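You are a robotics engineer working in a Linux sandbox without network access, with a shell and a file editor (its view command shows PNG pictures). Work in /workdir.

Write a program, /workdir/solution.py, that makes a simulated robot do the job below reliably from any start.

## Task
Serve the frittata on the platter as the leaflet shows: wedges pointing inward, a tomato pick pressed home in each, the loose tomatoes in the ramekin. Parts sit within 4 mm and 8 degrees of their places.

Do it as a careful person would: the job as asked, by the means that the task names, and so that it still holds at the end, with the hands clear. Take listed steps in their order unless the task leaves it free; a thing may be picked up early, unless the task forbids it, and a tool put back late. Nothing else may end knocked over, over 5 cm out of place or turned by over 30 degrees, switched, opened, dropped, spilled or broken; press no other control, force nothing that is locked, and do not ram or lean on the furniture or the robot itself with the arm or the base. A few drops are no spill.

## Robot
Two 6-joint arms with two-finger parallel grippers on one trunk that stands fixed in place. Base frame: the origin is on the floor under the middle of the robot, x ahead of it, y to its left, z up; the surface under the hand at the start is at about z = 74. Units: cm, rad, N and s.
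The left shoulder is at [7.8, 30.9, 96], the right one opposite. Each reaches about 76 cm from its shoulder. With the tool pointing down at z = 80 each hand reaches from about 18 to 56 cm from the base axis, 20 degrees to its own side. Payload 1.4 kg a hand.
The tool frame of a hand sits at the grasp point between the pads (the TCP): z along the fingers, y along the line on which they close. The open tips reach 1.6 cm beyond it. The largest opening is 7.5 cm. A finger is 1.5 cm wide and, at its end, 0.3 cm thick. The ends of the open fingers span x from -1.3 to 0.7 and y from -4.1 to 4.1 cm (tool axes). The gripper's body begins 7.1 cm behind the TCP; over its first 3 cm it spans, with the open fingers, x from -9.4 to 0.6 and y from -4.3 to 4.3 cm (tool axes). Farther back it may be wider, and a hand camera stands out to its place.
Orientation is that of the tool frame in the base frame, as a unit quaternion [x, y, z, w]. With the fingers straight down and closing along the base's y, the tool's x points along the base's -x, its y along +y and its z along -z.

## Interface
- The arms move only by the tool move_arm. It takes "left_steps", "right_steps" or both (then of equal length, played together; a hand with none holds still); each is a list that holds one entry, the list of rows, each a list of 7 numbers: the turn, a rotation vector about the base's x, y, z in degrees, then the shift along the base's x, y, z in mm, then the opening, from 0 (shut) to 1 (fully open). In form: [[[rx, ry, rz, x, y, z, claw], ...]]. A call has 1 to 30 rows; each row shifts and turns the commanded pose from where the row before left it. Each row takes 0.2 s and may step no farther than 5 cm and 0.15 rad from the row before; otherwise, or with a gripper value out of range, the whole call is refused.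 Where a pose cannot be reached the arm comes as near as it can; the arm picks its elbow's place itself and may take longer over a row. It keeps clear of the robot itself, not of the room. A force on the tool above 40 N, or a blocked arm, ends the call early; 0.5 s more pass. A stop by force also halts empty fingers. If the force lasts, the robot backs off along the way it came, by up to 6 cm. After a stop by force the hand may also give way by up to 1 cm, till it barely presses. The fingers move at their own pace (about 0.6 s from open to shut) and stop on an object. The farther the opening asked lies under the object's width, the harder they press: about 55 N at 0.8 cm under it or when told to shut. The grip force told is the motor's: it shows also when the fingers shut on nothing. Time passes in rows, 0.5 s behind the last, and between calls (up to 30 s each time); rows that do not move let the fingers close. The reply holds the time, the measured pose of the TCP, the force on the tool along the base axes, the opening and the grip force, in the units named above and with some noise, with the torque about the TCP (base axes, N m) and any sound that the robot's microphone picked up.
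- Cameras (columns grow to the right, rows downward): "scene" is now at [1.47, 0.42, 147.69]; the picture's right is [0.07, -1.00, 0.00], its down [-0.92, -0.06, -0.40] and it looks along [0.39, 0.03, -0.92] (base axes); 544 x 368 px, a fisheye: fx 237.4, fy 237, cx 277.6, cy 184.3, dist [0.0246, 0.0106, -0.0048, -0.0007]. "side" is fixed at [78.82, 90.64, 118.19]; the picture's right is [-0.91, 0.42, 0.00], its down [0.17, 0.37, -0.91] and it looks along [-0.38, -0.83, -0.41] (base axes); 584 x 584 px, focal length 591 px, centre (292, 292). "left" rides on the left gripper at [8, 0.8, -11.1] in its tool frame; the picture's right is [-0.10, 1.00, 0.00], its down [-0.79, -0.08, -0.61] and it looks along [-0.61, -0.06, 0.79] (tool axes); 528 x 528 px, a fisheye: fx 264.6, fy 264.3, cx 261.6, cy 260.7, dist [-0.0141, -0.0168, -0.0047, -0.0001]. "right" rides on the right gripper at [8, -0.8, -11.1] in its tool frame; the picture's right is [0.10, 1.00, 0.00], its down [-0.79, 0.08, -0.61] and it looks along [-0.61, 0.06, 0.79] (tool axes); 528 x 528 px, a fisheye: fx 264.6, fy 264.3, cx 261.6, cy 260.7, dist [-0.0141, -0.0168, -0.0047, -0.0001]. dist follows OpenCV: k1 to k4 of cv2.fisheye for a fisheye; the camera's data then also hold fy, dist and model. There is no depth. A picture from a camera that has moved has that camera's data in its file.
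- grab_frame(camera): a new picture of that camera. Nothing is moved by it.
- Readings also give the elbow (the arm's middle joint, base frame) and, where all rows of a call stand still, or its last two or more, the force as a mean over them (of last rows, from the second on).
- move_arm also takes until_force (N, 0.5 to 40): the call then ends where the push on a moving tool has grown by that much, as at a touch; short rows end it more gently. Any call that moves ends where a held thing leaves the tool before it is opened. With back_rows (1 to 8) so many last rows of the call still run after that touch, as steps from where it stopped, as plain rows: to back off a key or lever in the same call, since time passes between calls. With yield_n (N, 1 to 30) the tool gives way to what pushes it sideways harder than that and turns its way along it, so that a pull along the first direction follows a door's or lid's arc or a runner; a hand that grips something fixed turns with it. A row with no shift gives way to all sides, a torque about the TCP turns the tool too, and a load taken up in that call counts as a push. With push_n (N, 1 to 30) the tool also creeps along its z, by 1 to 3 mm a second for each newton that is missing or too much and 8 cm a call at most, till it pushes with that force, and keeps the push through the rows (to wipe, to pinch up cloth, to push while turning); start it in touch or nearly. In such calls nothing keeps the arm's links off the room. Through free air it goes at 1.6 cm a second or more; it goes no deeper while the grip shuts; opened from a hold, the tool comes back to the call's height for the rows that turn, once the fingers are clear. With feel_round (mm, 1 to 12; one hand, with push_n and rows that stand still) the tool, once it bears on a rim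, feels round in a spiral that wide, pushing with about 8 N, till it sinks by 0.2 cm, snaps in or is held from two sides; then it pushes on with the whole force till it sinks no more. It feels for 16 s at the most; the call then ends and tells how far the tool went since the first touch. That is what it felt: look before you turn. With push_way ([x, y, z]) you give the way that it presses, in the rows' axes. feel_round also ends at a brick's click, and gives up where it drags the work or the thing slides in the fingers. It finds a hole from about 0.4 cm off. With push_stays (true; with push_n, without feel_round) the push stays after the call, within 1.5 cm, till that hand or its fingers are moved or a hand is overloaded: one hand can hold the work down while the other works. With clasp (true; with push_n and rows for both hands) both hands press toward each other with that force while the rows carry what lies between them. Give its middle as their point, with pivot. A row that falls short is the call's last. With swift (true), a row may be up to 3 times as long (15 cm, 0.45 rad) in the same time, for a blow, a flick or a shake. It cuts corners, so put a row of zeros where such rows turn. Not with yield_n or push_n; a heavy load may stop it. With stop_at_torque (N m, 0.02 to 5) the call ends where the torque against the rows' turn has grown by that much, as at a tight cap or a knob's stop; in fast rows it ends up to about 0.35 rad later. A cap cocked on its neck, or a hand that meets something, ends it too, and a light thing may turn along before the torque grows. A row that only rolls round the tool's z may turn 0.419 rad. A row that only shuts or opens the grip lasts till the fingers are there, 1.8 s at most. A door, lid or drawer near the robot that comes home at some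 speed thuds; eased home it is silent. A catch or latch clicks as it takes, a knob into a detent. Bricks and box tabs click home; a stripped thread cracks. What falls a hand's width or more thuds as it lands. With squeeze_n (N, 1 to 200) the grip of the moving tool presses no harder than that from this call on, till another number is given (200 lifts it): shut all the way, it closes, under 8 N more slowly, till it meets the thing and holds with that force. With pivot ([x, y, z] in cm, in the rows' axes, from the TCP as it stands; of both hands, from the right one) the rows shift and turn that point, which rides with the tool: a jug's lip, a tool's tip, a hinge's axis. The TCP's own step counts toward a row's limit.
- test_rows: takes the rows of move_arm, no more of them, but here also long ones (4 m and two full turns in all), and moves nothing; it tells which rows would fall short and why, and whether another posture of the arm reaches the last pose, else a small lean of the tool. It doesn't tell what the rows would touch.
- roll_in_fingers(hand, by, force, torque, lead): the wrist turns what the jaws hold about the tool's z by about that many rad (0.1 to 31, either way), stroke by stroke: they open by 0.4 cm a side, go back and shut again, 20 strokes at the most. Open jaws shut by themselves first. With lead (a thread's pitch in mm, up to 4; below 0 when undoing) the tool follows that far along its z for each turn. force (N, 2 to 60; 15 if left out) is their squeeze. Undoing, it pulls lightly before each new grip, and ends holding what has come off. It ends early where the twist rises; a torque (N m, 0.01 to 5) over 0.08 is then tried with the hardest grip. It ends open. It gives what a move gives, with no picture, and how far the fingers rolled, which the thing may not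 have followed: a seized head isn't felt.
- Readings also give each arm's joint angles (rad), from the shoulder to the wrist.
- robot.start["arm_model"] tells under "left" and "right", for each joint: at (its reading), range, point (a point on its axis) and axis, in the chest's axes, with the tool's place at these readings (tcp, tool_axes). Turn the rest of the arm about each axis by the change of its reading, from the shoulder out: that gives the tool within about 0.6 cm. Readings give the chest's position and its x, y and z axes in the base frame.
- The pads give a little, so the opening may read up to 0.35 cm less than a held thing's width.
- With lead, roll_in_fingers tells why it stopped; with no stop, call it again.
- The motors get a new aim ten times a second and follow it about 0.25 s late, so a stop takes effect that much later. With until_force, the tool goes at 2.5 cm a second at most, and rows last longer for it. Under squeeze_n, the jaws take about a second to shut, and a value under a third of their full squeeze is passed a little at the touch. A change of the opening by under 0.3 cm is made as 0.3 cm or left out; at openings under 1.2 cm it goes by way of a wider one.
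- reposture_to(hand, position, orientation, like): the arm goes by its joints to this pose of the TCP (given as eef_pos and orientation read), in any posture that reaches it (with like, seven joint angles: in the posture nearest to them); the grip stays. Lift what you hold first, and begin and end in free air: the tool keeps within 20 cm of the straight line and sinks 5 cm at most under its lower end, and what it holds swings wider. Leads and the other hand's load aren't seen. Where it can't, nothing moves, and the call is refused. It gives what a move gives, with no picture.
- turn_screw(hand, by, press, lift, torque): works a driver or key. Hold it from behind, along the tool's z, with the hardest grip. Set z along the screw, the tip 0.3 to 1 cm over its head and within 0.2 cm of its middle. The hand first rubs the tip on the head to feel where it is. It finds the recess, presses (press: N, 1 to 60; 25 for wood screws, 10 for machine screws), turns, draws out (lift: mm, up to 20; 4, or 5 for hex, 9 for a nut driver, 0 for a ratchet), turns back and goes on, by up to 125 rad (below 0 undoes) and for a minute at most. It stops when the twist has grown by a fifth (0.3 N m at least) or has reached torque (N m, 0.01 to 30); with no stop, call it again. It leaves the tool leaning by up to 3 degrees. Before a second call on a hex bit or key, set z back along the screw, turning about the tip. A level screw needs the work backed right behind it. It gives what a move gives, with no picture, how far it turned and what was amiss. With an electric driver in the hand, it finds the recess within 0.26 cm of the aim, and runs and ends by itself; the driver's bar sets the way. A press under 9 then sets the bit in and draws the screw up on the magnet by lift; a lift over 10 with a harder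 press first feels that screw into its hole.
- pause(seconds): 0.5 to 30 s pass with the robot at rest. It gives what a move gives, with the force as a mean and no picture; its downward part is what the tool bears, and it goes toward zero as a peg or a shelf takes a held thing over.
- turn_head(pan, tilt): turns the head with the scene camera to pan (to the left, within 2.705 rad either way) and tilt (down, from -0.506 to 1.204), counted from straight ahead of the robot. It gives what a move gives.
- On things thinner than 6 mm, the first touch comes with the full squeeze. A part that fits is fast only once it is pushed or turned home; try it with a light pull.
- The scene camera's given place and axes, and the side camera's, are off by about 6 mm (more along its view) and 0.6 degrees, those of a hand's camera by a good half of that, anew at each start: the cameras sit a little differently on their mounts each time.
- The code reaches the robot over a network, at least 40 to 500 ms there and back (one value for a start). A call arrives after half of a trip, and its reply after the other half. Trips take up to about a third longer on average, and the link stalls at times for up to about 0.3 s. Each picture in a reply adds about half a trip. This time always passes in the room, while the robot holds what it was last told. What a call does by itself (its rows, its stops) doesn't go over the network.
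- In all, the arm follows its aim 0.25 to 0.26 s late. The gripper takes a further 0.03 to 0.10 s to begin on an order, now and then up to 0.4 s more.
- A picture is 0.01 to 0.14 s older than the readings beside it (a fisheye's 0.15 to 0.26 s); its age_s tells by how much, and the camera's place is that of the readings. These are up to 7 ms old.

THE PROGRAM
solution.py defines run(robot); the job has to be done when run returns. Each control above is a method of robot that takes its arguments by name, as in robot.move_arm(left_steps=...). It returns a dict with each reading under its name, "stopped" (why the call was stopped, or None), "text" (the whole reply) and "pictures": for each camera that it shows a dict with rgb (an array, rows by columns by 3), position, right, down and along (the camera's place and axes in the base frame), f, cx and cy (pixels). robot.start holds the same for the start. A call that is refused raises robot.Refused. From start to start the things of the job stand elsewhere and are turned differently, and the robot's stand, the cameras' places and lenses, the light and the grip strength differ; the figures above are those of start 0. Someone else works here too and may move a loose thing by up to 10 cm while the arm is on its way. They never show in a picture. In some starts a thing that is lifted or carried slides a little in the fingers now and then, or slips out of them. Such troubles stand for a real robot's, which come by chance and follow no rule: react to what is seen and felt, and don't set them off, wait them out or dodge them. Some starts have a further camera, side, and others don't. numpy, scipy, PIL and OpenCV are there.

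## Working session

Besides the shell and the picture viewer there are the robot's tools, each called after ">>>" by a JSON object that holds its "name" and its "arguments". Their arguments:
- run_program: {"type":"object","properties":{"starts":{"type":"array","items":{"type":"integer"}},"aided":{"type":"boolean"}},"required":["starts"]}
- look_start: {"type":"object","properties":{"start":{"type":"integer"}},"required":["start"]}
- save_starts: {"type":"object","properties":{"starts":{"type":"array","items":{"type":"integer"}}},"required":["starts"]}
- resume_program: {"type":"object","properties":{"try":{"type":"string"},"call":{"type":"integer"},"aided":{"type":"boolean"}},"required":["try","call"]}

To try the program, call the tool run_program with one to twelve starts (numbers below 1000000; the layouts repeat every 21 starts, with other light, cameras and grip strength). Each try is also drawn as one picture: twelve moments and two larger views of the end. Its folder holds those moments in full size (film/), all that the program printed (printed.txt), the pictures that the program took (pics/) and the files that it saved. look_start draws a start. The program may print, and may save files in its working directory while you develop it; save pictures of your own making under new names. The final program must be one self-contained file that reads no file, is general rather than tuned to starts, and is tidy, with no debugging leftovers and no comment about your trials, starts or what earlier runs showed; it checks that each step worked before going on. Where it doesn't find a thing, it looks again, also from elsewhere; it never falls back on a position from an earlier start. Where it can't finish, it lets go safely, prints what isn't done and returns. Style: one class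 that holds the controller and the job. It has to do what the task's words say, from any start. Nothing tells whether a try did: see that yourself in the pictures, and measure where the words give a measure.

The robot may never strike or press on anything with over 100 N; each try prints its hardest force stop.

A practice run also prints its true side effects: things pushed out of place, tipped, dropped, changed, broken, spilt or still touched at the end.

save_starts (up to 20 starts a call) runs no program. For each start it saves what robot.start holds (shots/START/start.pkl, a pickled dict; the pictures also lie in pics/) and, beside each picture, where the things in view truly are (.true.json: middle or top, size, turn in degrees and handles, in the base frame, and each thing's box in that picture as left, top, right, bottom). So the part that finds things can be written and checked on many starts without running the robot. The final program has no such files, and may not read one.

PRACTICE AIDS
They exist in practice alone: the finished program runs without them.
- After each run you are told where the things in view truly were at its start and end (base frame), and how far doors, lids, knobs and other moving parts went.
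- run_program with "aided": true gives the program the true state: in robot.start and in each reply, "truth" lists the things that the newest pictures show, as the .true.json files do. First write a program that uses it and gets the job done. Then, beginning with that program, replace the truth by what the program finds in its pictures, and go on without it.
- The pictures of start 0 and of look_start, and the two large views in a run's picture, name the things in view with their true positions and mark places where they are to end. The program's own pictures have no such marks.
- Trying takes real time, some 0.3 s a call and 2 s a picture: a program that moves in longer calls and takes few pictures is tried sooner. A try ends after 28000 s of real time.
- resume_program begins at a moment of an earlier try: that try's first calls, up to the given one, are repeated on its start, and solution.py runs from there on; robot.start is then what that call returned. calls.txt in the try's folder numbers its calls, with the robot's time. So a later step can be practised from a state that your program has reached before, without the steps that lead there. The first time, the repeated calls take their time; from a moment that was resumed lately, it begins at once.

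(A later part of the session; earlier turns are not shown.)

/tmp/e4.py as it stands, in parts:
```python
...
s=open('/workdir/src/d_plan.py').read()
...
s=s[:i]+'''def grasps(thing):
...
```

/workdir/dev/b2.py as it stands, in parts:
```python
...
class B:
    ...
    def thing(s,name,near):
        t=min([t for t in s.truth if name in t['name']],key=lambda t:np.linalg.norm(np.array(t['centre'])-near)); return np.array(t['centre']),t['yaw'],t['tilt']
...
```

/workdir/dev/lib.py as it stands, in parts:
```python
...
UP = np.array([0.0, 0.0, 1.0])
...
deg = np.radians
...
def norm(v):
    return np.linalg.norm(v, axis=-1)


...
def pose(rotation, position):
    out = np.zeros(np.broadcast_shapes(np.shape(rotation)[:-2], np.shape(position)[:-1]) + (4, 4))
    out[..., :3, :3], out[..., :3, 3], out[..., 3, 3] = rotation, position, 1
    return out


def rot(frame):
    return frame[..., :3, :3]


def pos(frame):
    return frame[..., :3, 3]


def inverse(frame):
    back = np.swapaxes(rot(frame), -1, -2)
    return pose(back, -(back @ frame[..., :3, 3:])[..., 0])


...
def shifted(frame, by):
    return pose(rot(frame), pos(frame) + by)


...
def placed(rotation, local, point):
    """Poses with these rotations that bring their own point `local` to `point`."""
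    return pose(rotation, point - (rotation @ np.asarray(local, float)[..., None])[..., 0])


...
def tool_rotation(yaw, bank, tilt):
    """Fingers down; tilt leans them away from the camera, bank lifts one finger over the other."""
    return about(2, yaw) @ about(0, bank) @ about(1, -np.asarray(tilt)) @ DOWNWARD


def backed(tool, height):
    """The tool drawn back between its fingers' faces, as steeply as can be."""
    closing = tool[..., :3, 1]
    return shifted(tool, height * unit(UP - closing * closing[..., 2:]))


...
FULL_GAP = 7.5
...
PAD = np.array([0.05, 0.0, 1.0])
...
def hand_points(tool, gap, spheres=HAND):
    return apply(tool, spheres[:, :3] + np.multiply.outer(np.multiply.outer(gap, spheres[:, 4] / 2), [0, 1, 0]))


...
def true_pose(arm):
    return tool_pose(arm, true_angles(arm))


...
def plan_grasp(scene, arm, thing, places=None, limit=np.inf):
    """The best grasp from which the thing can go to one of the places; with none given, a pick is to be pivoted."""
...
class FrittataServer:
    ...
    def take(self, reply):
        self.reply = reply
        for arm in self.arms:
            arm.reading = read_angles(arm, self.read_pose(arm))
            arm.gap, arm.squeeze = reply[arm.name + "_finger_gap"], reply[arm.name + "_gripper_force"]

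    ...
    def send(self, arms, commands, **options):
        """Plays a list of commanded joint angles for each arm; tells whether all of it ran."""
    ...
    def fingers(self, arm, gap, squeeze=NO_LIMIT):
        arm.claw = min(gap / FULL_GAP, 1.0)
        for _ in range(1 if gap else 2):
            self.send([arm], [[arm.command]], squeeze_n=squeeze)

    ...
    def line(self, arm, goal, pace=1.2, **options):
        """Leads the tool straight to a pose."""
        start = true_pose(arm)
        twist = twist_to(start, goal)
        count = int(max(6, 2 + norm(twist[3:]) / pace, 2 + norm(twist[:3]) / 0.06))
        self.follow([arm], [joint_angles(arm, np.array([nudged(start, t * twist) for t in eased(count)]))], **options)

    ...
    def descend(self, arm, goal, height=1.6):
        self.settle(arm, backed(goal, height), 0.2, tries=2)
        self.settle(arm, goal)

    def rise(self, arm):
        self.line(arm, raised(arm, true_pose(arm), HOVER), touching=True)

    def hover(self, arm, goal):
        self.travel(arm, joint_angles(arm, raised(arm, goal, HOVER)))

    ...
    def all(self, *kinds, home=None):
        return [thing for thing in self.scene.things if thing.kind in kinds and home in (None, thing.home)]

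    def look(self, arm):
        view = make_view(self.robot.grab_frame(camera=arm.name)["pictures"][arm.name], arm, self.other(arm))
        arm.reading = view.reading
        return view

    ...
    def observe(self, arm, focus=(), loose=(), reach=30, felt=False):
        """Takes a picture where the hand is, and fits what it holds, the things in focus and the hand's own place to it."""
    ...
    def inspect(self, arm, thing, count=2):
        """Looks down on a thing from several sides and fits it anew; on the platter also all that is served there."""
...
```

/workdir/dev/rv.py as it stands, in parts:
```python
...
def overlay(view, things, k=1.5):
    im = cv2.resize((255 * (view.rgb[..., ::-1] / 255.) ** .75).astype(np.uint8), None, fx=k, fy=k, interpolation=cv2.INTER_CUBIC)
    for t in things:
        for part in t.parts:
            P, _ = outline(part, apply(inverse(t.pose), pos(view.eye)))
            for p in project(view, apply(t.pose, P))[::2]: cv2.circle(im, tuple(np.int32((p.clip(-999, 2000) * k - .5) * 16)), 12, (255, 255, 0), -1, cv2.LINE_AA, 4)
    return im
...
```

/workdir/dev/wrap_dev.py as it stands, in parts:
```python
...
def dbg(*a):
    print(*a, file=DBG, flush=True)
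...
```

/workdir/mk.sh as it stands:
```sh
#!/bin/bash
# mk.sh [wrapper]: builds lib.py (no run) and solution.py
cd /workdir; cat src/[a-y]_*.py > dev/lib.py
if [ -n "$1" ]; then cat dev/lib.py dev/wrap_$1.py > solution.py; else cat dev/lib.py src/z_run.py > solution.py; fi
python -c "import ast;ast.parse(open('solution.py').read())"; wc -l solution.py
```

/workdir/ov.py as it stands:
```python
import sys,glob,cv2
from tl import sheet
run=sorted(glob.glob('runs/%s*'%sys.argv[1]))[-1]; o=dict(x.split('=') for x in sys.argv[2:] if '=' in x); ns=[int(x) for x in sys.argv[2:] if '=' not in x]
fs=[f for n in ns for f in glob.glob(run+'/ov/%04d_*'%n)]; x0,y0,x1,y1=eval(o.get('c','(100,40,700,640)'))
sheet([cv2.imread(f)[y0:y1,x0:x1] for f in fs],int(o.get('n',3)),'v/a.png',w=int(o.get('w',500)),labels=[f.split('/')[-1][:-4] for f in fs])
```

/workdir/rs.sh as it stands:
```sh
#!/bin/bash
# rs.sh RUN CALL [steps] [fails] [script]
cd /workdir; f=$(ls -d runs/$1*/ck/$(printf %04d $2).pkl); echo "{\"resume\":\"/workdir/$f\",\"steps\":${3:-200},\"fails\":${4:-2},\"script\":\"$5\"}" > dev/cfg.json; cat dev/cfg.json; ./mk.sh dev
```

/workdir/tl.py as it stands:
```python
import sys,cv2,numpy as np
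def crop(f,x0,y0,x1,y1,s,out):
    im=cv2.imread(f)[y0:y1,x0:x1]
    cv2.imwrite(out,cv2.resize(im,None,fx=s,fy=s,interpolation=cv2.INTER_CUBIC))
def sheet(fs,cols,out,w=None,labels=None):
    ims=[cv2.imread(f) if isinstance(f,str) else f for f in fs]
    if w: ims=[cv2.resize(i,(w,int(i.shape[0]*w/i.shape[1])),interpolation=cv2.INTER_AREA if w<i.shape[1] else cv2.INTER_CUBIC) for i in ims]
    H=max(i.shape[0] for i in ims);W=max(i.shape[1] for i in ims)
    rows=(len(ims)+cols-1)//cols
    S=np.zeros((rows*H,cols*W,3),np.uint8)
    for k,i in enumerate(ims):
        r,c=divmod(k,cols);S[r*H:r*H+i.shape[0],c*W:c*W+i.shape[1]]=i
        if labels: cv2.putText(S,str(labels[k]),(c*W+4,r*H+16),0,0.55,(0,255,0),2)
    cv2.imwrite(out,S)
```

```bash
cd /workdir; cat runs/053_start39/dbg.txt | cut -c1-260
```

```text
[194 484s]   obs r slack [ 2.3  -0.54 -0.19  0.03  0.69 -0.28] | tomato [ 76.26 -24.17  75.19] 0.0 d[0. 0. 0. 0. 0. 0.] m1.00/36 true [76.4, -23.9, 75.2] 176.0/0
[195 486s]   settle r 1 [ 0.08 -0.17  0.06]
[199 497s]   settle r 4 [0.07 0.02 0.38]
before [([76.4, -23.9, 75.2], 0)] [75.52, -24.65, 77.38]
[202 499s]   fingers 2.72 (2.72, 0.0)
[203 500s]   fingers 2.32 (2.34, 0.2)
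two-stage [([76.4, -24.0, 75.0], 0)] [75.46, -24.65, 77.29]
[205 501s]   fingers 3.90 (3.94, 0.1)
[206 502s]   fingers 2.72 (2.75, 0.0)
[207 503s]   fingers 2.32 (2.34, 0.1)
two-stage [([76.6, -24.5, 75.0], 26)] [75.54, -24.82, 77.4]
[209 504s]   fingers 3.90 (3.94, 0.1)
[210 505s]   fingers 2.72 (2.75, 0.0)
[211 506s]   fingers 2.32 (2.34, 0.0)
two-stage [([76.6, -24.5, 75.0], 26)] [75.56, -24.82, 77.46]
[213 508s]   fingers 3.90 (3.94, 0.0)
[214 508s]   fingers 2.72 (2.75, 0.1)
[215 510s]   fingers 2.32 (2.34, 0.1)
[216 510s]   obs r slack [-0.02 -2.7  -1.64 -0.67  0.02  0.03] | tomato [ 76.26 -24.17  75.19] 0.0 d[0. 0. 0. 0. 0. 0.] m0.57/23 true [76.6, -24.5, 75.0] 178.0/26
held [0.08 0.4  1.  ]
[217 511s]   fingers 3.90 (3.94, 0.0)
[218 512s]   fingers 2.32 3 (2.14, 0.0)
limit 3 [([76.5, -24.3, 75.0], 19)] [75.62, -24.81, 77.5]
[220 514s]   fingers 3.90 (3.94, 0.1)
[221 515s]   fingers 2.32 3 (2.34, 0.0)
limit 3 [([76.5, -24.3, 75.0], 20)] [75.63, -24.81, 77.52]
[223 516s]   fingers 3.90 (3.94, 0.0)
[224 518s]   fingers 2.32 3 (2.34, 0.1)
limit 3 [([76.5, -24.3, 75.0], 20)] [75.62, -24.81, 77.55]
[226 519s]   fingers 3.90 (3.94, 0.1)
[227 520s]   fingers 2.32 (2.34, 0.1)
direct [([76.5, -24.3, 75.0], 20)] [75.62, -24.81, 77.57]
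[229 521s]   fingers 3.90 (3.94, 0.0)
[230 522s]   fingers 2.32 (2.34, 0.2)
direct [([76.5, -24.3, 75.0], 20)] [75.63, -24.8, 77.59]
[232 524s]   fingers 3.90 (3.94, 0.0)
[233 524s]   fingers 2.32 (2.34, 0.1)
direct [([76.5, -24.3, 75.0], 20)] [75.67, -24.79, 77.62]
[235 526s]   fingers 3.90 (3.94, 0.0)
```

```bash
cd /workdir; cat > dev/s50.py <<'EOF'
arm = s.right
def tz(tag):
    s.robot.grab_frame(camera='right'); dbg(tag, [(u['centre'], u['tilt']) for u in s.robot.truth if u['name'] == 'salad tomato' and u['centre'][0] > 70], s.reply['right_eef_pos'], s.reply['right_ft_force'])
t = [t for t in s.all('tomato') if t.pose[0, 3] > 70][0]
g = plan_grasp(s.scene, arm, t)
arm.claw = g.gap / FULL_GAP; s.hover(arm, g.tool); p = g.thing.pose; s.observe(arm, [g.thing], []); s.descend(arm, shifted(g.tool, pos(g.thing.pose) - pos(p)))
tz('before'); s.overlay(s.look(arm), 'r')
for w in (2.82, 2.72, 2.62, 2.52, 2.42, 2.32):
    s.fingers(arm, w); tz('step'); s.overlay(s.look(arm), 'r')
    s.fingers(arm, w + 0.5)
EOF
./rs.sh 051_start39 192 1 1 /workdir/dev/s50.py
```

```text
{"resume":"/workdir/runs/051_start39/ck/0192.pkl","steps":1,"fails":1,"script":"/workdir/dev/s50.py"}
2482 solution.py
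```

>>> {"name": "resume_program", "arguments": {"try": "051_start39", "call": 192, "aided": true}}

```text
start 39: the program ran to its end; ended at 510 s after 32 calls; force stops 0; side effects: fp tomato2 broken; picture: runs/054_start39/film.png
truly, at the start (base frame, cm): serving platter middle [56.5, 1.0, 74.8], turned -90.0 degrees; salad ramekin middle [68.8, -23.0, 75.7], turned -91.0 degrees; salad tomato middle [36.9, -35.8, 75.2], turned -111.0 degrees; salad tomato middle [29.2, -19.8, 75.2], turned 104.0 degrees; salad tomato middle [76.4, -23.9, 75.2], turned 176.0 degrees; salad tomato middle [34.7, -14.5, 75.2], turned 100.0 degrees; frittata wedge middle [44.9, 40.5, 76.5], turned -99.0 degrees; frittata wedge middle [34.8, 18.4, 75.3], turned 12.0 degrees; frittata wedge middle [42.5, 28.7, 76.5], turned -41.0 degrees; frittata wedge middle [60.4, 45.8, 75.3], turned -153.0 degrees; frittata wedge middle [54.9, 30.9, 76.5], turned 91.0 degrees; frittata wedge middle [60.4, 22.0, 76.5], turned 180.0 degrees; tomato pick middle [55.1, -38.1, 75.2], turned -97.0 degrees; tomato pick middle [64.7, -35.3, 75.2], turned -121.0 degrees; tomato pick middle [48.2, -43.4, 75.2], turned 14.0 degrees; tomato pick middle [35.7, -1.2, 75.2], turned 166.0 degrees
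truly, at the end (base frame, cm): serving platter middle [42.6, 0.6, 74.8], turned -91.0 degrees; salad ramekin middle [42.6, 0.5, 76.5], turned -36.0 degrees; salad tomato middle [44.5, 0.4, 76.4], turned -121.0 degrees; salad tomato middle [42.6, 2.2, 76.4], turned 130.0 degrees; salad tomato middle [76.4, -24.0, 75.0], turned 176.0 degrees; salad tomato middle [42.6, -1.3, 76.4], turned 90.0 degrees; frittata wedge middle [44.9, 40.5, 76.5], turned -99.0 degrees; frittata wedge middle [34.8, 18.4, 75.3], turned 12.0 degrees; frittata wedge middle [42.5, 28.7, 76.5], turned -41.0 degrees; frittata wedge middle [60.4, 45.8, 75.3], turned -153.0 degrees; frittata wedge middle [54.9, 30.9, 76.5], turned 91.0 degrees; frittata wedge middle [60.4, 22.0, 76.5], turned 180.0 degrees; tomato pick middle [55.1, -38.1, 75.2], turned -97.0 degrees; tomato pick middle [64.7, -35.3, 75.2], turned -121.0 degrees; tomato pick middle [48.2, -43.4, 75.2], turned 14.0 degrees; tomato pick middle [35.4, -21.9, 75.2], turned 19.0 degrees
calls 224 [1, 3, 0] 0 real 30
```

```bash
cd /workdir; cat runs/054_start39/dbg.txt | cut -c1-260; ls runs/054_start39/ov
```

```text
[194 483s]   obs r slack [ 2.39 -0.49 -0.17  0.04  0.71 -0.29] | tomato [ 76.26 -24.17  75.19] 0.0 d[0. 0. 0. 0. 0. 0.] m1.00/36 true [76.4, -23.9, 75.2] 176.0/0
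[196 489s]   settle r 2 [-0.01 -0.03 -0.21]
[198 494s]   settle r 2 [ 0.05 -0.03  0.12]
before [([76.4, -23.9, 75.2], 0)] [75.54, -24.63, 77.65] [-2.5, 0.5, 0.6]
[201 496s]   fingers 2.82 (2.82, 0.0)
step [([76.4, -23.9, 75.2], 0)] [75.54, -24.63, 77.66] [-2.6, -0.1, -0.7]
[204 497s]   fingers 3.32 (3.33, 0.1)
[205 498s]   fingers 2.72 (2.72, 0.0)
step [([76.4, -23.9, 75.2], 0)] [75.56, -24.65, 77.68] [-3.2, 0.5, -0.2]
[208 499s]   fingers 3.22 (3.23, 0.0)
[209 500s]   fingers 2.62 (2.62, 0.0)
step [([76.4, -23.9, 75.2], 0)] [75.56, -24.65, 77.7] [-2.6, 0.5, 0.2]
[212 502s]   fingers 3.12 (3.14, 0.1)
[213 503s]   fingers 2.52 (2.53, 0.1)
step [([76.4, -24.0, 75.2], 4)] [75.6, -24.64, 77.7] [-3.1, 0.4, -0.5]
[216 504s]   fingers 3.02 (3.01, 0.1)
[217 505s]   fingers 2.42 (2.43, 0.2)
step [([76.4, -24.0, 75.2], 4)] [75.62, -24.6, 77.72] [-2.6, -1.2, -0.4]
[220 507s]   fingers 2.92 (2.91, 0.1)
[221 508s]   fingers 2.32 (2.34, 0.1)
step [([76.4, -24.0, 75.0], 4)] [75.63, -24.61, 77.74] [-2.8, 0.2, -0.2]
[224 510s]   fingers 2.82 (2.82, 0.1)
0194_r.jpg
0200_r.jpg
0203_r.jpg
0207_r.jpg
0211_r.jpg
0215_r.jpg
0219_r.jpg
0223_r.jpg
```

```bash
cd /workdir; python ov.py 054_start39 219 223 c="(250,260,530,540)" n=2 w=700
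```

```text
(no output)
```

View /workdir/v/a.png

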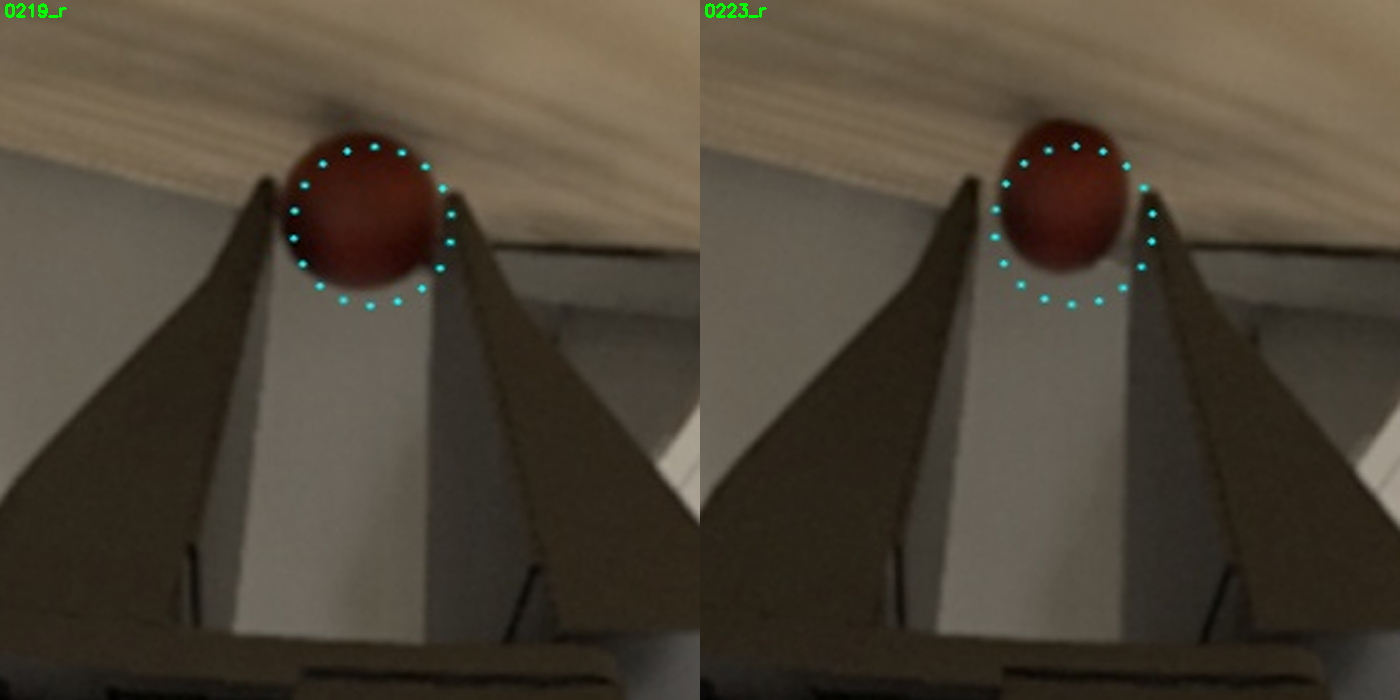

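```bash
cd /workdir; cat > dev/s51.py <<'EOF'
arm = s.right
def tz():
    u = min([u for u in s.robot.truth if u['name'] == 'salad tomato'], key=lambda u: norm(u['centre'] - pos(t.pose))); return u['centre']
t = [t for t in s.all('tomato') if t.pose[0, 3] > 70][0]
g = plan_grasp(s.scene, arm, t)
arm.claw = g.gap / FULL_GAP; s.hover(arm, g.tool); s.observe(arm, [g.thing], [])
for spot in [(0.05, 0, 0.3), (0.05, 0, 0.5), (0.05, 0, 0.7), (0.05, 0, 0.9), (0.05, 0, 1.1), (0.05, 0, 1.3)]:
    goal = placed(rot(g.tool), spot, pos(t.pose) + 0.2 * UP)
    s.descend(arm, goal); s.observe(arm, [t], [t], 12); before = pos(inverse(true_pose(arm)) @ t.pose)
    s.fingers(arm, 2.32); r = arm.gap, arm.squeeze
    s.observe(arm, [t], [t], 12, felt=True); dbg('RES', spot, before, pos(inverse(true_pose(arm)) @ t.pose), r, tz())
    s.fingers(arm, 3.9); s.line(arm, backed(goal, 1.6))
    if tz()[2] < 75.1: break
EOF
./rs.sh 051_start39 192 1 1 /workdir/dev/s51.py
```

```text
{"resume":"/workdir/runs/051_start39/ck/0192.pkl","steps":1,"fails":1,"script":"/workdir/dev/s51.py"}
2482 solution.py
```

>>> {"name": "resume_program", "arguments": {"try": "051_start39", "call": 192, "aided": true}}

```text
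start 39: the program ran to its end; ended at 498 s after 10 calls; force stops 0; side effects: fp tomato2 broken; picture: runs/055_start39/film.png
truly, at the start (base frame, cm): serving platter middle [56.5, 1.0, 74.8], turned -90.0 degrees; salad ramekin middle [68.8, -23.0, 75.7], turned -91.0 degrees; salad tomato middle [36.9, -35.8, 75.2], turned -111.0 degrees; salad tomato middle [29.2, -19.8, 75.2], turned 104.0 degrees; salad tomato middle [76.4, -23.9, 75.2], turned 176.0 degrees; salad tomato middle [34.7, -14.5, 75.2], turned 100.0 degrees; frittata wedge middle [44.9, 40.5, 76.5], turned -99.0 degrees; frittata wedge middle [34.8, 18.4, 75.3], turned 12.0 degrees; frittata wedge middle [42.5, 28.7, 76.5], turned -41.0 degrees; frittata wedge middle [60.4, 45.8, 75.3], turned -153.0 degrees; frittata wedge middle [54.9, 30.9, 76.5], turned 91.0 degrees; frittata wedge middle [60.4, 22.0, 76.5], turned 180.0 degrees; tomato pick middle [55.1, -38.1, 75.2], turned -97.0 degrees; tomato pick middle [64.7, -35.3, 75.2], turned -121.0 degrees; tomato pick middle [48.2, -43.4, 75.2], turned 14.0 degrees; tomato pick middle [35.7, -1.2, 75.2], turned 166.0 degrees
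truly, at the end (base frame, cm): serving platter middle [42.6, 0.6, 74.8], turned -91.0 degrees; salad ramekin middle [42.6, 0.5, 76.5], turned -36.0 degrees; salad tomato middle [44.5, 0.4, 76.4], turned -121.0 degrees; salad tomato middle [42.6, 2.2, 76.4], turned 130.0 degrees; salad tomato middle [76.4, -23.9, 75.0], turned 175.0 degrees; salad tomato middle [42.6, -1.3, 76.4], turned 90.0 degrees; frittata wedge middle [44.9, 40.5, 76.5], turned -99.0 degrees; frittata wedge middle [34.8, 18.4, 75.3], turned 12.0 degrees; frittata wedge middle [42.5, 28.7, 76.5], turned -41.0 degrees; frittata wedge middle [60.4, 45.8, 75.3], turned -153.0 degrees; frittata wedge middle [54.9, 30.9, 76.5], turned 91.0 degrees; frittata wedge middle [60.4, 22.0, 76.5], turned 180.0 degrees; tomato pick middle [55.1, -38.1, 75.2], turned -97.0 degrees; tomato pick middle [64.7, -35.3, 75.2], turned -121.0 degrees; tomato pick middle [48.2, -43.4, 75.2], turned 14.0 degrees; tomato pick middle [35.4, -21.9, 75.2], turned 19.0 degrees
calls 202 [1, 3, 0] 0 real 16
```

```bash
cd /workdir; grep "RES\|Error\|PRINT" runs/055_start39/dbg.txt | cut -c1-260
```

```text
RES (0.05, 0, 0.3) [ 0.27 -0.07  0.69] [ 0.9  -0.41 -0.54] (2.34, 0.0) [76.4, -23.9, 75.0]
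```

```bash
cd /workdir; cat > dev/s51.py <<'EOF'
arm = s.right
def tz():
    s.robot.grab_frame(camera='right')
    u = min([u for u in s.robot.truth if u['name'] == 'salad tomato'], key=lambda u: norm(u['centre'] - pos(t.pose))); return u['centre']
t = [t for t in s.all('tomato') if t.pose[0, 3] > 70][0]
g = plan_grasp(s.scene, arm, t)
arm.claw = g.gap / FULL_GAP; s.hover(arm, g.tool); s.observe(arm, [g.thing], [])
s.descend(arm, g.tool)
s.fingers(arm, 2.42); dbg('RES', arm.gap, arm.squeeze, tz())
for f in (1, 2, 3, 4, 5, 6, 7, 8, 9, 10, 11, 12, 14, 16, 18, 20):
    s.fingers(arm, 0, f); dbg('RES', f, arm.gap, arm.squeeze, tz())
    if tz()[2] < 75.1: break
EOF
./rs.sh 051_start39 192 1 1 /workdir/dev/s51.py
```

```text
{"resume":"/workdir/runs/051_start39/ck/0192.pkl","steps":1,"fails":1,"script":"/workdir/dev/s51.py"}
2482 solution.py
```

>>> {"name": "resume_program", "arguments": {"try": "051_start39", "call": 192, "aided": true}}

```text
start 39: the program ran to its end; ended at 526 s after 71 calls; force stops 0; side effects: fp tomato2 broken; fp tomato2 is still touched; picture: runs/056_start39/film.png
truly, at the start (base frame, cm): serving platter middle [56.5, 1.0, 74.8], turned -90.0 degrees; salad ramekin middle [68.8, -23.0, 75.7], turned -91.0 degrees; salad tomato middle [36.9, -35.8, 75.2], turned -111.0 degrees; salad tomato middle [29.2, -19.8, 75.2], turned 104.0 degrees; salad tomato middle [76.4, -23.9, 75.2], turned 176.0 degrees; salad tomato middle [34.7, -14.5, 75.2], turned 100.0 degrees; frittata wedge middle [44.9, 40.5, 76.5], turned -99.0 degrees; frittata wedge middle [34.8, 18.4, 75.3], turned 12.0 degrees; frittata wedge middle [42.5, 28.7, 76.5], turned -41.0 degrees; frittata wedge middle [60.4, 45.8, 75.3], turned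 -153.0 degrees; frittata wedge middle [54.9, 30.9, 76.5], turned 91.0 degrees; frittata wedge middle [60.4, 22.0, 76.5], turned 180.0 degrees; tomato pick middle [55.1, -38.1, 75.2], turned -97.0 degrees; tomato pick middle [64.7, -35.3, 75.2], turned -121.0 degrees; tomato pick middle [48.2, -43.4, 75.2], turned 14.0 degrees; tomato pick middle [35.7, -1.2, 75.2], turned 166.0 degrees
truly, at the end (base frame, cm): serving platter middle [42.6, 0.6, 74.8], turned -91.0 degrees; salad ramekin middle [42.6, 0.5, 76.5], turned -36.0 degrees; salad tomato middle [44.5, 0.4, 76.4], turned -121.0 degrees; salad tomato middle [42.6, 2.2, 76.4], turned 130.0 degrees; salad tomato middle [76.4, -24.1, 75.3], turned 175.0 degrees; salad tomato middle [42.6, -1.3, 76.4], turned 90.0 degrees; frittata wedge middle [44.9, 40.5, 76.5], turned -99.0 degrees; frittata wedge middle [34.8, 18.4, 75.3], turned 12.0 degrees; frittata wedge middle [42.5, 28.7, 76.5], turned -41.0 degrees; frittata wedge middle [60.4, 45.8, 75.3], turned -153.0 degrees; frittata wedge middle [54.9, 30.9, 76.5], turned 91.0 degrees; frittata wedge middle [60.4, 22.0, 76.5], turned 180.0 degrees; tomato pick middle [55.1, -38.1, 75.2], turned -97.0 degrees; tomato pick middle [64.7, -35.3, 75.2], turned -121.0 degrees; tomato pick middle [48.2, -43.4, 75.2], turned 14.0 degrees; tomato pick middle [35.4, -21.9, 75.2], turned 19.0 degrees
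calls 263 [1, 3, 0] 0 real 54
```

```bash
cd /workdir; grep "RES\|Error\|PRINT" runs/056_start39/dbg.txt | cut -c1-260
```

```text
RES 2.43 0.1 [76.4, -24.0, 75.2]
RES 1 2.05 5.3 [76.4, -24.0, 75.2]
RES 2 2.05 5.1 [76.4, -24.0, 75.2]
RES 3 2.05 4.9 [76.4, -24.0, 75.2]
RES 4 2.05 4.8 [76.4, -24.0, 75.2]
RES 5 2.05 4.8 [76.4, -24.0, 75.2]
RES 6 2.05 4.9 [76.4, -24.0, 75.2]
RES 7 2.05 5.4 [76.4, -24.0, 75.2]
RES 8 2.05 4.9 [76.4, -24.0, 75.2]
RES 9 1.98 9.1 [76.4, -24.1, 75.2]
RES 10 1.98 8.8 [76.4, -24.1, 75.2]
RES 11 1.98 9.1 [76.4, -24.1, 75.2]
RES 12 1.98 9.0 [76.4, -24.1, 75.2]
RES 14 1.95 11.2 [76.4, -24.1, 75.2]
RES 16 1.95 16.6 [76.4, -24.1, 75.3]
RES 18 1.95 16.6 [76.4, -24.1, 75.3]
RES 20 1.95 16.5 [76.4, -24.1, 75.3]
```

```bash
cd /workdir; cat > dev/s51.py <<'EOF'
arm = s.right
def tz():
    s.robot.grab_frame(camera='right')
    u = min([u for u in s.robot.truth if u['name'] == 'salad tomato'], key=lambda u: norm(u['centre'] - pos(t.pose))); return u['centre']
for t in sorted(s.all('tomato'), key=lambda t: t.pose[0, 3]):
    g = plan_grasp(s.scene, arm, t); tool = g.tool
    if t.pose[0, 3] > 70:
        tool = placed(tool_rotation(deg(0.), deg(0.), deg(53.)), PAD, pos(t.pose) + 0.2 * UP); s.inspect(arm, t)
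    arm.claw = g.gap / FULL_GAP; s.hover(arm, tool); p = t.pose; s.observe(arm, [t], [t])
    s.descend(arm, shifted(tool, pos(t.pose) - pos(p)))
    dbg('RES new', pos(t.pose))
    for w in (2.42, 2.37, 2.32, 2.27, 2.22, 2.17, 2.12, 2.07, 2.02):
        s.fingers(arm, 3.3 + (w * 10 % 1) / 10); s.fingers(arm, w); dbg('RES', w, arm.gap, arm.squeeze, tz())
        if w < 2.3 and arm.squeeze < 0.5: break
    s.fingers(arm, 3.9); s.rise(arm)
EOF
./rs.sh 051_start39 136 1 1 /workdir/dev/s51.py
```

```text
{"resume":"/workdir/runs/051_start39/ck/0136.pkl","steps":1,"fails":1,"script":"/workdir/dev/s51.py"}
2482 solution.py
```

>>> {"name": "resume_program", "arguments": {"try": "051_start39", "call": 136, "aided": true}}

```text
start 39: the program ran to its end; ended at 501 s after 121 calls; force stops 0; side effects: fp tomato1 broken; fp tomato3 broken; picture: runs/057_start39/film.png
truly, at the start (base frame, cm): serving platter middle [56.5, 1.0, 74.8], turned -90.0 degrees; salad ramekin middle [68.8, -23.0, 75.7], turned -91.0 degrees; salad tomato middle [36.9, -35.8, 75.2], turned -111.0 degrees; salad tomato middle [29.2, -19.8, 75.2], turned 104.0 degrees; salad tomato middle [76.4, -23.9, 75.2], turned 176.0 degrees; salad tomato middle [34.7, -14.5, 75.2], turned 100.0 degrees; frittata wedge middle [44.9, 40.5, 76.5], turned -99.0 degrees; frittata wedge middle [34.8, 18.4, 75.3], turned 12.0 degrees; frittata wedge middle [42.5, 28.7, 76.5], turned -41.0 degrees; frittata wedge middle [60.4, 45.8, 75.3], turned -153.0 degrees; frittata wedge middle [54.9, 30.9, 76.5], turned 91.0 degrees; frittata wedge middle [60.4, 22.0, 76.5], turned 180.0 degrees; tomato pick middle [55.1, -38.1, 75.2], turned -97.0 degrees; tomato pick middle [64.7, -35.3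, 75.2], turned -121.0 degrees; tomato pick middle [48.2, -43.4, 75.2], turned 14.0 degrees; tomato pick middle [35.7, -1.2, 75.2], turned 166.0 degrees
truly, at the end (base frame, cm): serving platter middle [42.6, 0.6, 74.8], turned -91.0 degrees; salad ramekin middle [42.6, 0.5, 76.5], turned -36.0 degrees; salad tomato middle [36.9, -35.9, 75.2], turned -111.0 degrees; salad tomato middle [29.3, -19.8, 75.0], turned 104.0 degrees; salad tomato middle [76.4, -23.7, 75.2], turned 175.0 degrees; salad tomato middle [39.3, -41.8, 75.0], turned 10.0 degrees; frittata wedge middle [44.9, 40.5, 76.5], turned -99.0 degrees; frittata wedge middle [34.8, 18.4, 75.3], turned 12.0 degrees; frittata wedge middle [42.5, 28.7, 76.5], turned -41.0 degrees; frittata wedge middle [60.4, 45.8, 75.3], turned -153.0 degrees; frittata wedge middle [54.9, 30.9, 76.5], turned 91.0 degrees; frittata wedge middle [60.4, 22.0, 76.5], turned 180.0 degrees; tomato pick middle [55.1, -38.1, 75.2], turned -97.0 degrees; tomato pick middle [64.7, -35.3, 75.2], turned -121.0 degrees; tomato pick middle [48.2, -43.4, 75.2], turned 14.0 degrees; tomato pick middle [35.4, -21.9, 75.2], turned 19.0 degrees
calls 257 [0, 0, 0] 0 real 124
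```

```bash
cd /workdir; grep "RES\|Error\|PRINT" runs/057_start39/dbg.txt | cut -c1-260
```

```text
RES new [ 29.03 -19.76  75.19]
RES 2.42 2.4 0.0 [29.3, -19.8, 75.2]
RES 2.37 1.82 25.1 [29.3, -19.8, 75.2]
RES 2.32 2.37 0.0 [29.3, -19.8, 75.0]
RES 2.27 2.27 0.0 [29.3, -19.8, 75.0]
RES new [ 36.61 -35.96  75.19]
RES 2.42 2.46 0.0 [36.8, -35.8, 75.2]
RES 2.37 2.37 1.3 [36.9, -35.8, 75.2]
RES 2.32 2.3 2.3 [36.9, -35.8, 75.2]
RES 2.27 2.21 7.1 [36.9, -35.8, 75.2]
RES 2.22 2.27 3.7 [36.9, -35.9, 75.2]
RES 2.17 2.24 4.2 [36.9, -35.9, 75.2]
RES 2.12 2.18 10.0 [36.9, -35.9, 75.2]
RES 2.07 2.18 8.1 [36.9, -35.9, 75.2]
RES 2.02 2.18 10.5 [36.9, -35.9, 75.2]
RES new [ 39.02 -41.97  75.19]
RES 2.42 2.46 0.1 [39.3, -41.8, 75.2]
RES 2.37 2.37 0.6 [39.3, -41.8, 75.2]
RES 2.32 2.3 2.0 [39.3, -41.8, 75.2]
RES 2.27 2.18 7.9 [39.3, -41.8, 75.2]
RES 2.22 2.27 4.4 [39.3, -41.8, 75.2]
RES 2.17 2.24 5.0 [39.3, -41.8, 75.2]
RES 2.12 2.11 0.0 [39.3, -41.8, 74.9]
RES new [ 75.87 -24.25  75.19]
RES 2.42 2.4 0.1 [76.4, -23.8, 75.2]
RES 2.37 2.4 0.0 [76.4, -23.8, 75.2]
RES 2.32 2.34 0.7 [76.4, -23.8, 75.2]
RES 2.27 2.27 1.9 [76.4, -23.8, 75.2]
RES 2.22 2.14 7.4 [76.4, -23.8, 75.2]
RES 2.17 2.21 4.2 [76.4, -23.8, 75.2]
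RES 2.12 2.18 4.9 [76.4, -23.8, 75.2]
RES 2.07 2.11 9.6 [76.4, -23.7, 75.2]
RES 2.02 2.14 7.7 [76.4, -23.7, 75.2]
```

```bash
cd /workdir; cat > dev/s51.py <<'EOF'
arm = s.right
def tz():
    s.robot.grab_frame(camera='right')
    u = min([u for u in s.robot.truth if u['name'] == 'salad tomato'], key=lambda u: norm(u['centre'] - pos(t.pose))); return u['centre']
def raw(gap):
    arm.claw = gap / FULL_GAP; c = s.robot.clock; s.send([arm], [[arm.command]], squeeze_n=200); return s.robot.clock - c
t = [t for t in s.all('tomato') if t.pose[0, 3] > 70][0]
g = plan_grasp(s.scene, arm, t)
arm.claw = g.gap / FULL_GAP; s.hover(arm, g.tool); s.observe(arm, [g.thing], [])
dbg('RES lowest', hand_points(g.tool, 2.4)[:, 2].min(), hand_points(g.tool, 3.9)[:, 2].min())
for up in (0.5, 0.4, 0.3, 0.2, 0.1, 0.0, -0.1, -0.2):
    s.descend(arm, shifted(g.tool, up * UP)); z = hand_points(true_pose(arm), 2.4)[:, 2].min(); p = s.reply['right_eef_pos']
    s.fingers(arm, 2.32); dbg('RES', up, '%.2f' % z, arm.gap, arm.squeeze, tz(), np.array(s.reply['right_eef_pos']) - p)
    s.fingers(arm, 3.9); s.line(arm, backed(g.tool, 2))
    if tz()[2] < 75.1: break
s.rise(arm)
rng = np.random.default_rng(1)
for i in range(150):
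    a = round(rng.uniform(2.9, 4.0), 2); b = round(rng.uniform(2.2, 2.5), 2); raw(a); g0 = arm.gap; dt = raw(b); dbg('AIR', a, g0, b, arm.gap, '%.1f' % dt)
EOF
./rs.sh 051_start39 192 1 1 /workdir/dev/s51.py
```

```text
{"resume":"/workdir/runs/051_start39/ck/0192.pkl","steps":1,"fails":1,"script":"/workdir/dev/s51.py"}
2482 solution.py
```

>>> {"name": "resume_program", "arguments": {"try": "051_start39", "call": 192, "aided": true}}

```text
start 39: the program ran to its end; ended at 835 s after 332 calls; force stops 0; side effects: fp tomato2 broken; picture: runs/058_start39/film.png
truly, at the start (base frame, cm): serving platter middle [56.5, 1.0, 74.8], turned -90.0 degrees; salad ramekin middle [68.8, -23.0, 75.7], turned -91.0 degrees; salad tomato middle [36.9, -35.8, 75.2], turned -111.0 degrees; salad tomato middle [29.2, -19.8, 75.2], turned 104.0 degrees; salad tomato middle [76.4, -23.9, 75.2], turned 176.0 degrees; salad tomato middle [34.7, -14.5, 75.2], turned 100.0 degrees; frittata wedge middle [44.9, 40.5, 76.5], turned -99.0 degrees; frittata wedge middle [34.8, 18.4, 75.3], turned 12.0 degrees; frittata wedge middle [42.5, 28.7, 76.5], turned -41.0 degrees; frittata wedge middle [60.4, 45.8, 75.3], turned -153.0 degrees; frittata wedge middle [54.9, 30.9, 76.5], turned 91.0 degrees; frittata wedge middle [60.4, 22.0, 76.5], turned 180.0 degrees; tomato pick middle [55.1, -38.1, 75.2], turned -97.0 degrees; tomato pick middle [64.7, -35.3, 75.2], turned -121.0 degrees; tomato pick middle [48.2, -43.4, 75.2], turned 14.0 degrees; tomato pick middle [35.7, -1.2, 75.2], turned 166.0 degrees
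truly, at the end (base frame, cm): serving platter middle [42.6, 0.6, 74.8], turned -91.0 degrees; salad ramekin middle [42.6, 0.5, 76.5], turned -36.0 degrees; salad tomato middle [44.5, 0.4, 76.4], turned -121.0 degrees; salad tomato middle [42.6, 2.2, 76.4], turned 130.0 degrees; salad tomato middle [76.4, -23.9, 75.0], turned 176.0 degrees; salad tomato middle [42.6, -1.3, 76.4], turned 90.0 degrees; frittata wedge middle [44.9, 40.5, 76.5], turned -99.0 degrees; frittata wedge middle [34.8, 18.4, 75.3], turned 12.0 degrees; frittata wedge middle [42.5, 28.7, 76.5], turned -41.0 degrees; frittata wedge middle [60.4, 45.8, 75.3], turned -153.0 degrees; frittata wedge middle [54.9, 30.9, 76.5], turned 91.0 degrees; frittata wedge middle [60.4, 22.0, 76.5], turned 180.0 degrees; tomato pick middle [55.1, -38.1, 75.2], turned -97.0 degrees; tomato pick middle [64.7, -35.3, 75.2], turned -121.0 degrees; tomato pick middle [48.2, -43.4, 75.2], turned 14.0 degrees; tomato pick middle [35.4, -21.9, 75.2], turned 19.0 degrees
calls 524 [1, 3, 0] 0 real 224
```

```bash
cd /workdir; grep "RES\|Error\|PRINT" runs/058_start39/dbg.txt | cut -c1-260; grep AIR runs/058_start39/dbg.txt | awk '{printf "%.2f %.2f d%.2f e%+.2f t%s | ", $2,$4,$3-$4,$5-$4,$6; if (NR%5==0) print ""}'
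```

```text
RES lowest 74.43097888174722 74.32659905602716
RES 0.5 74.94 2.34 1.3 [76.4, -24.0, 75.3] [ 0.   -0.04  0.05]
RES 0.4 74.84 2.21 6.6 [76.5, -24.0, 75.2] [0.01 0.01 0.02]
RES 0.3 74.40 2.34 2.2 [76.4, -24.0, 75.2] [ 0.   -0.01 -0.01]
RES 0.2 74.55 2.34 0.0 [76.4, -23.9, 75.0] [ 0.   -0.01 -0.02]
3.46 2.49 d0.93 e+0.04 t1.0 | 3.06 2.48 d0.56 e+0.05 t0.8 | 3.24 2.33 d0.90 e+0.01 t1.1 | 3.81 2.32 d1.52 e+0.02 t1.0 | 3.50 2.21 d1.31 e+0.03 t1.0 | 
3.73 2.36 d1.38 e-0.02 t0.8 | 3.26 2.44 d0.79 e-0.01 t1.0 | 3.23 2.34 d0.89 e+0.00 t1.0 | 3.05 2.32 d0.72 e+0.02 t0.8 | 3.12 2.28 d0.86 e+0.06 t1.0 | 
3.73 2.28 d1.46 e+0.06 t1.0 | 3.43 2.49 d0.93 e+0.04 t1.2 | 3.96 2.42 d1.52 e+0.01 t1.0 | 3.50 2.28 d1.24 e+0.06 t1.1 | 3.08 2.49 d0.65 e+0.04 t0.8 | 
3.47 2.23 d1.19 e+0.01 t1.0 | 3.59 2.43 d1.19 e+0.00 t1.0 | 3.57 2.48 d1.04 e+0.05 t1.0 | 2.94 2.36 d0.58 e-0.02 t1.0 | 3.41 2.22 d1.20 e+0.02 t1.1 | 
3.61 2.46 d1.16 e-0.03 t1.0 | 3.55 2.28 d1.24 e+0.06 t0.8 | 3.82 2.35 d1.49 e-0.01 t0.9 | 3.46 2.43 d0.99 e+0.00 t1.1 | 3.06 2.45 d0.59 e-0.02 t1.0 | 
3.65 2.44 d1.18 e-0.01 t0.8 | 3.11 2.44 d0.70 e-0.01 t1.0 | 3.11 2.22 d0.92 e+0.02 t1.1 | 3.84 2.46 d1.38 e-0.03 t1.0 | 3.86 2.34 d1.50 e+0.00 t1.4 | 
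3.20 2.20 d1.03 e+0.04 t1.0 | 3.61 2.42 d1.20 e+0.01 t1.0 | 3.82 2.28 d1.56 e+0.06 t1.0 | 3.14 2.39 d0.75 e+0.04 t1.0 | 3.79 2.49 d1.35 e+0.04 t1.0 | 
3.07 2.34 d0.70 e+0.00 t1.0 | 3.88 2.33 d1.51 e+0.01 t1.0 | 3.55 2.21 d1.31 e+0.03 t1.0 | 3.64 2.48 d1.14 e+0.05 t1.0 | 3.81 2.47 d1.37 e-0.04 t1.0 | 
3.63 2.27 d1.35 e-0.03 t1.0 | 3.75 2.26 d1.48 e-0.02 t1.0 | 3.81 2.22 d1.62 e+0.02 t1.1 | 3.81 2.25 d1.59 e-0.01 t1.0 | 3.31 2.30 d1.03 e+0.04 t1.0 | 
3.66 2.25 d1.37 e-0.01 t1.0 | 3.34 2.20 d1.13 e+0.04 t1.0 | 3.19 2.33 d0.90 e+0.01 t1.1 | 3.02 2.39 d0.65 e+0.04 t0.8 | 3.32 2.42 d0.91 e+0.01 t1.1 | 
3.62 2.33 d1.29 e+0.01 t1.0 | 3.85 2.39 d1.45 e+0.04 t0.8 | 3.79 2.30 d1.54 e+0.04 t1.0 | 3.50 2.26 d1.26 e-0.02 t1.0 | 4.00 2.27 d1.76 e-0.03 t1.1 | 
3.18 2.22 d1.01 e+0.02 t1.0 | 3.18 2.43 d0.80 e+0.00 t1.0 | 3.67 2.24 d1.38 e+0.00 t1.1 | 3.31 2.33 d1.00 e+0.01 t1.0 | 3.63 2.34 d1.28 e+0.00 t1.0 | 
3.55 2.45 d1.07 e-0.02 t1.0 | 3.70 2.31 d1.43 e+0.03 t1.0 | 3.39 2.31 d1.11 e+0.03 t1.1 | 3.02 2.26 d0.78 e-0.02 t0.8 | 3.21 2.29 d0.94 e+0.05 t1.0 | 
3.24 2.37 d0.86 e-0.03 t1.0 | 3.97 2.43 d1.51 e+0.00 t1.0 | 3.77 2.43 d1.31 e+0.00 t1.1 | 3.56 2.48 d1.04 e+0.05 t1.0 | 3.66 2.35 d1.27 e-0.01 t1.0 | 
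2.98 2.35 d0.59 e-0.01 t1.0 | 3.13 2.24 d0.90 e+0.00 t0.8 | 3.46 2.44 d0.98 e-0.01 t1.1 | 3.22 2.43 d0.80 e+0.00 t0.8 | 3.48 2.24 d1.28 e+0.00 t1.0 | 
3.96 2.32 d1.62 e+0.02 t1.1 | 3.22 2.45 d0.78 e-0.02 t1.0 | 3.04 2.42 d0.62 e+0.01 t0.8 | 3.11 2.32 d0.82 e+0.02 t1.0 | 3.16 2.45 d0.69 e-0.02 t0.9 | 
3.33 2.49 d0.84 e+0.04 t1.0 | 3.59 2.41 d1.21 e+0.02 t0.8 | 3.47 2.29 d1.13 e+0.05 t1.0 | 3.34 2.48 d0.85 e+0.05 t1.2 | 3.12 2.50 d0.64 e+0.03 t1.0 | 
3.73 2.31 d1.43 e+0.03 t1.0 | 3.61 2.31 d1.31 e+0.03 t1.2 | 3.32 2.35 d0.98 e-0.01 t1.0 | 2.92 2.35 d0.59 e-0.01 t1.0 | 3.97 2.29 d1.65 e+0.05 t1.0 | 
3.72 2.33 d1.41 e+0.01 t1.0 | 3.13 2.47 d0.67 e-0.04 t1.0 | 2.92 2.29 d0.65 e+0.05 t1.0 | 4.00 2.28 d1.75 e+0.06 t1.0 | 3.83 2.38 d1.46 e-0.04 t1.0 | 
3.79 2.39 d1.45 e+0.04 t1.0 | 3.30 2.43 d0.90 e+0.00 t1.0 | 2.93 2.33 d0.61 e+0.01 t1.2 | 3.31 2.34 d0.99 e+0.00 t0.8 | 3.04 2.27 d0.77 e-0.03 t1.0 | 
3.52 2.32 d1.20 e+0.02 t1.0 | 3.77 2.38 d1.36 e-0.04 t1.1 | 3.85 2.42 d1.42 e+0.01 t1.0 | 3.56 2.29 d1.23 e+0.05 t1.0 | 3.76 2.28 d1.46 e+0.06 t1.0 | 
2.98 2.49 d0.45 e+0.04 t1.0 | 3.49 2.43 d1.09 e+0.00 t1.1 | 3.48 2.38 d1.14 e-0.04 t1.0 | 2.94 2.26 d0.68 e-0.02 t1.0 | 3.64 2.37 d1.25 e-0.03 t1.1 | 
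3.07 2.49 d0.55 e+0.04 t0.8 | 3.07 2.35 d0.69 e-0.01 t1.0 | 3.06 2.42 d0.62 e+0.01 t1.0 | 3.20 2.24 d0.99 e+0.00 t1.1 | 2.95 2.25 d0.69 e-0.01 t1.0 | 
3.11 2.36 d0.78 e-0.02 t1.0 | 3.40 2.49 d0.93 e+0.04 t1.1 | 3.95 2.44 d1.50 e-0.01 t1.0 | 3.64 2.45 d1.17 e-0.02 t1.0 | 3.93 2.21 d1.73 e+0.03 t1.1 | 
3.03 2.31 d0.73 e+0.03 t0.8 | 3.00 2.38 d0.66 e-0.04 t1.0 | 3.19 2.28 d0.95 e+0.06 t1.0 | 3.22 2.23 d1.00 e+0.01 t1.0 | 3.72 2.40 d1.34 e+0.03 t1.0 | 
3.57 2.21 d1.31 e+0.03 t1.0 | 3.37 2.41 d0.92 e+0.02 t0.8 | 3.07 2.32 d0.72 e+0.02 t1.0 | 2.92 2.22 d0.72 e+0.02 t1.0 | 3.14 2.32 d0.82 e+0.02 t1.0 | 
3.41 2.47 d0.95 e-0.04 t1.2 | 3.25 2.21 d1.02 e+0.03 t1.0 | 3.81 2.22 d1.62 e+0.02 t1.1 | 3.00 2.49 d0.55 e+0.04 t1.0 | 3.73 2.30 d1.44 e+0.04 t1.0 | 
3.05 2.32 d0.72 e+0.02 t1.0 | 3.27 2.46 d0.77 e-0.03 t1.0 | 3.36 2.22 d1.11 e+0.02 t1.1 | 3.92 2.39 d1.55 e+0.04 t1.0 | 3.03 2.23 d0.81 e+0.01 t1.0 | 
3.41 2.23 d1.19 e+0.01 t1.0 | 3.59 2.38 d1.24 e-0.04 t1.0 | 2.94 2.44 d0.50 e-0.01 t1.0 | 3.77 2.47 d1.27 e-0.04 t1.0 | 3.64 2.41 d1.21 e+0.02 t1.5 | 
3.08 2.21 d0.93 e+0.03 t1.0 | 2.97 2.49 d0.45 e+0.04 t0.8 | 3.61 2.48 d1.14 e+0.05 t0.8 | 3.28 2.43 d0.80 e+0.00 t1.0 | 2.97 2.25 d0.69 e-0.01 t1.1 | 
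```

```bash
cd /workdir; cat > dev/s52.py <<'EOF'
arm = s.right
def raw(rows):
    c = s.robot.clock; s.take(s.robot.move_arm(right_steps=[rows], squeeze_n=200)); arm.claw = rows[-1][6]; return s.robot.clock - c
def row(gap, dz=0.0): return [0, 0, 0, 0, 0, dz, gap / FULL_GAP]
gs = [g for g in (plan_grasp(s.scene, arm, t) for t in s.all('pick')) if g and g.width < 2.4]
g = min(gs, key=lambda g: g.cost)
arm.claw = g.gap / FULL_GAP; s.hover(arm, g.tool); p = g.thing.pose; s.observe(arm, [g.thing], [g.thing]); s.descend(arm, shifted(g.tool, pos(g.thing.pose) - pos(p)))
rng = np.random.default_rng(1)
for mode in 'AB':
    for i in range(110):
        a = round(rng.uniform(3.0, 3.6), 2); b = round(rng.uniform(2.1, 2.42), 2); raw([row(a)]); g0 = arm.gap
        dt = raw([row(b)] if mode == 'A' else [row(b, 0.2), row(b, -0.2), row(b), row(b)])
        dbg('RES', mode, a, g0, b, arm.gap, arm.squeeze, '%.1f' % dt)
raw([row(3.9)]); s.rise(arm)
EOF
./rs.sh 051_start39 192 1 1 /workdir/dev/s52.py
```

```text
{"resume":"/workdir/runs/051_start39/ck/0192.pkl","steps":1,"fails":1,"script":"/workdir/dev/s52.py"}
2482 solution.py
```

>>> {"name": "resume_program", "arguments": {"try": "051_start39", "call": 192, "aided": true}}

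```text
start 39: the program ran to its end; ended at 1081 s after 446 calls; force stops 0; side effects: fp pick0 broken; picture: runs/059_start39/film.png
truly, at the start (base frame, cm): serving platter middle [56.5, 1.0, 74.8], turned -90.0 degrees; salad ramekin middle [68.8, -23.0, 75.7], turned -91.0 degrees; salad tomato middle [36.9, -35.8, 75.2], turned -111.0 degrees; salad tomato middle [29.2, -19.8, 75.2], turned 104.0 degrees; salad tomato middle [76.4, -23.9, 75.2], turned 176.0 degrees; salad tomato middle [34.7, -14.5, 75.2], turned 100.0 degrees; frittata wedge middle [44.9, 40.5, 76.5], turned -99.0 degrees; frittata wedge middle [34.8, 18.4, 75.3], turned 12.0 degrees; frittata wedge middle [42.5, 28.7, 76.5], turned -41.0 degrees; frittata wedge middle [60.4, 45.8, 75.3], turned -153.0 degrees; frittata wedge middle [54.9, 30.9, 76.5], turned 91.0 degrees; frittata wedge middle [60.4, 22.0, 76.5], turned 180.0 degrees; tomato pick middle [55.1, -38.1, 75.2], turned -97.0 degrees; tomato pick middle [64.7, -35.3, 75.2], turned -121.0 degrees; tomato pick middle [48.2, -43.4, 75.2], turned 14.0 degrees; tomato pick middle [35.7, -1.2, 75.2], turned 166.0 degrees
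truly, at the end (base frame, cm): serving platter middle [42.6, 0.6, 74.8], turned -91.0 degrees; salad ramekin middle [42.6, 0.5, 76.5], turned -36.0 degrees; salad tomato middle [44.5, 0.4, 76.4], turned -121.0 degrees; salad tomato middle [42.6, 2.2, 76.4], turned 130.0 degrees; salad tomato middle [76.4, -23.9, 75.2], turned 176.0 degrees; salad tomato middle [42.6, -1.3, 76.4], turned 90.0 degrees; frittata wedge middle [44.9, 40.5, 76.5], turned -99.0 degrees; frittata wedge middle [34.8, 18.4, 75.3], turned 12.0 degrees; frittata wedge middle [42.5, 28.7, 76.5], turned -41.0 degrees; frittata wedge middle [60.4, 45.8, 75.3], turned -153.0 degrees; frittata wedge middle [54.9, 30.9, 76.5], turned 91.0 degrees; frittata wedge middle [60.4, 22.0, 76.5], turned 180.0 degrees; tomato pick middle [55.3, -38.0, 75.1], turned -60.0 degrees; tomato pick middle [64.7, -35.3, 75.2], turned -121.0 degrees; tomato pick middle [48.2, -43.4, 75.2], turned 14.0 degrees; tomato pick middle [35.4, -21.9, 75.2], turned 19.0 degrees
calls 638 [1, 3, 0] 0 real 392
```

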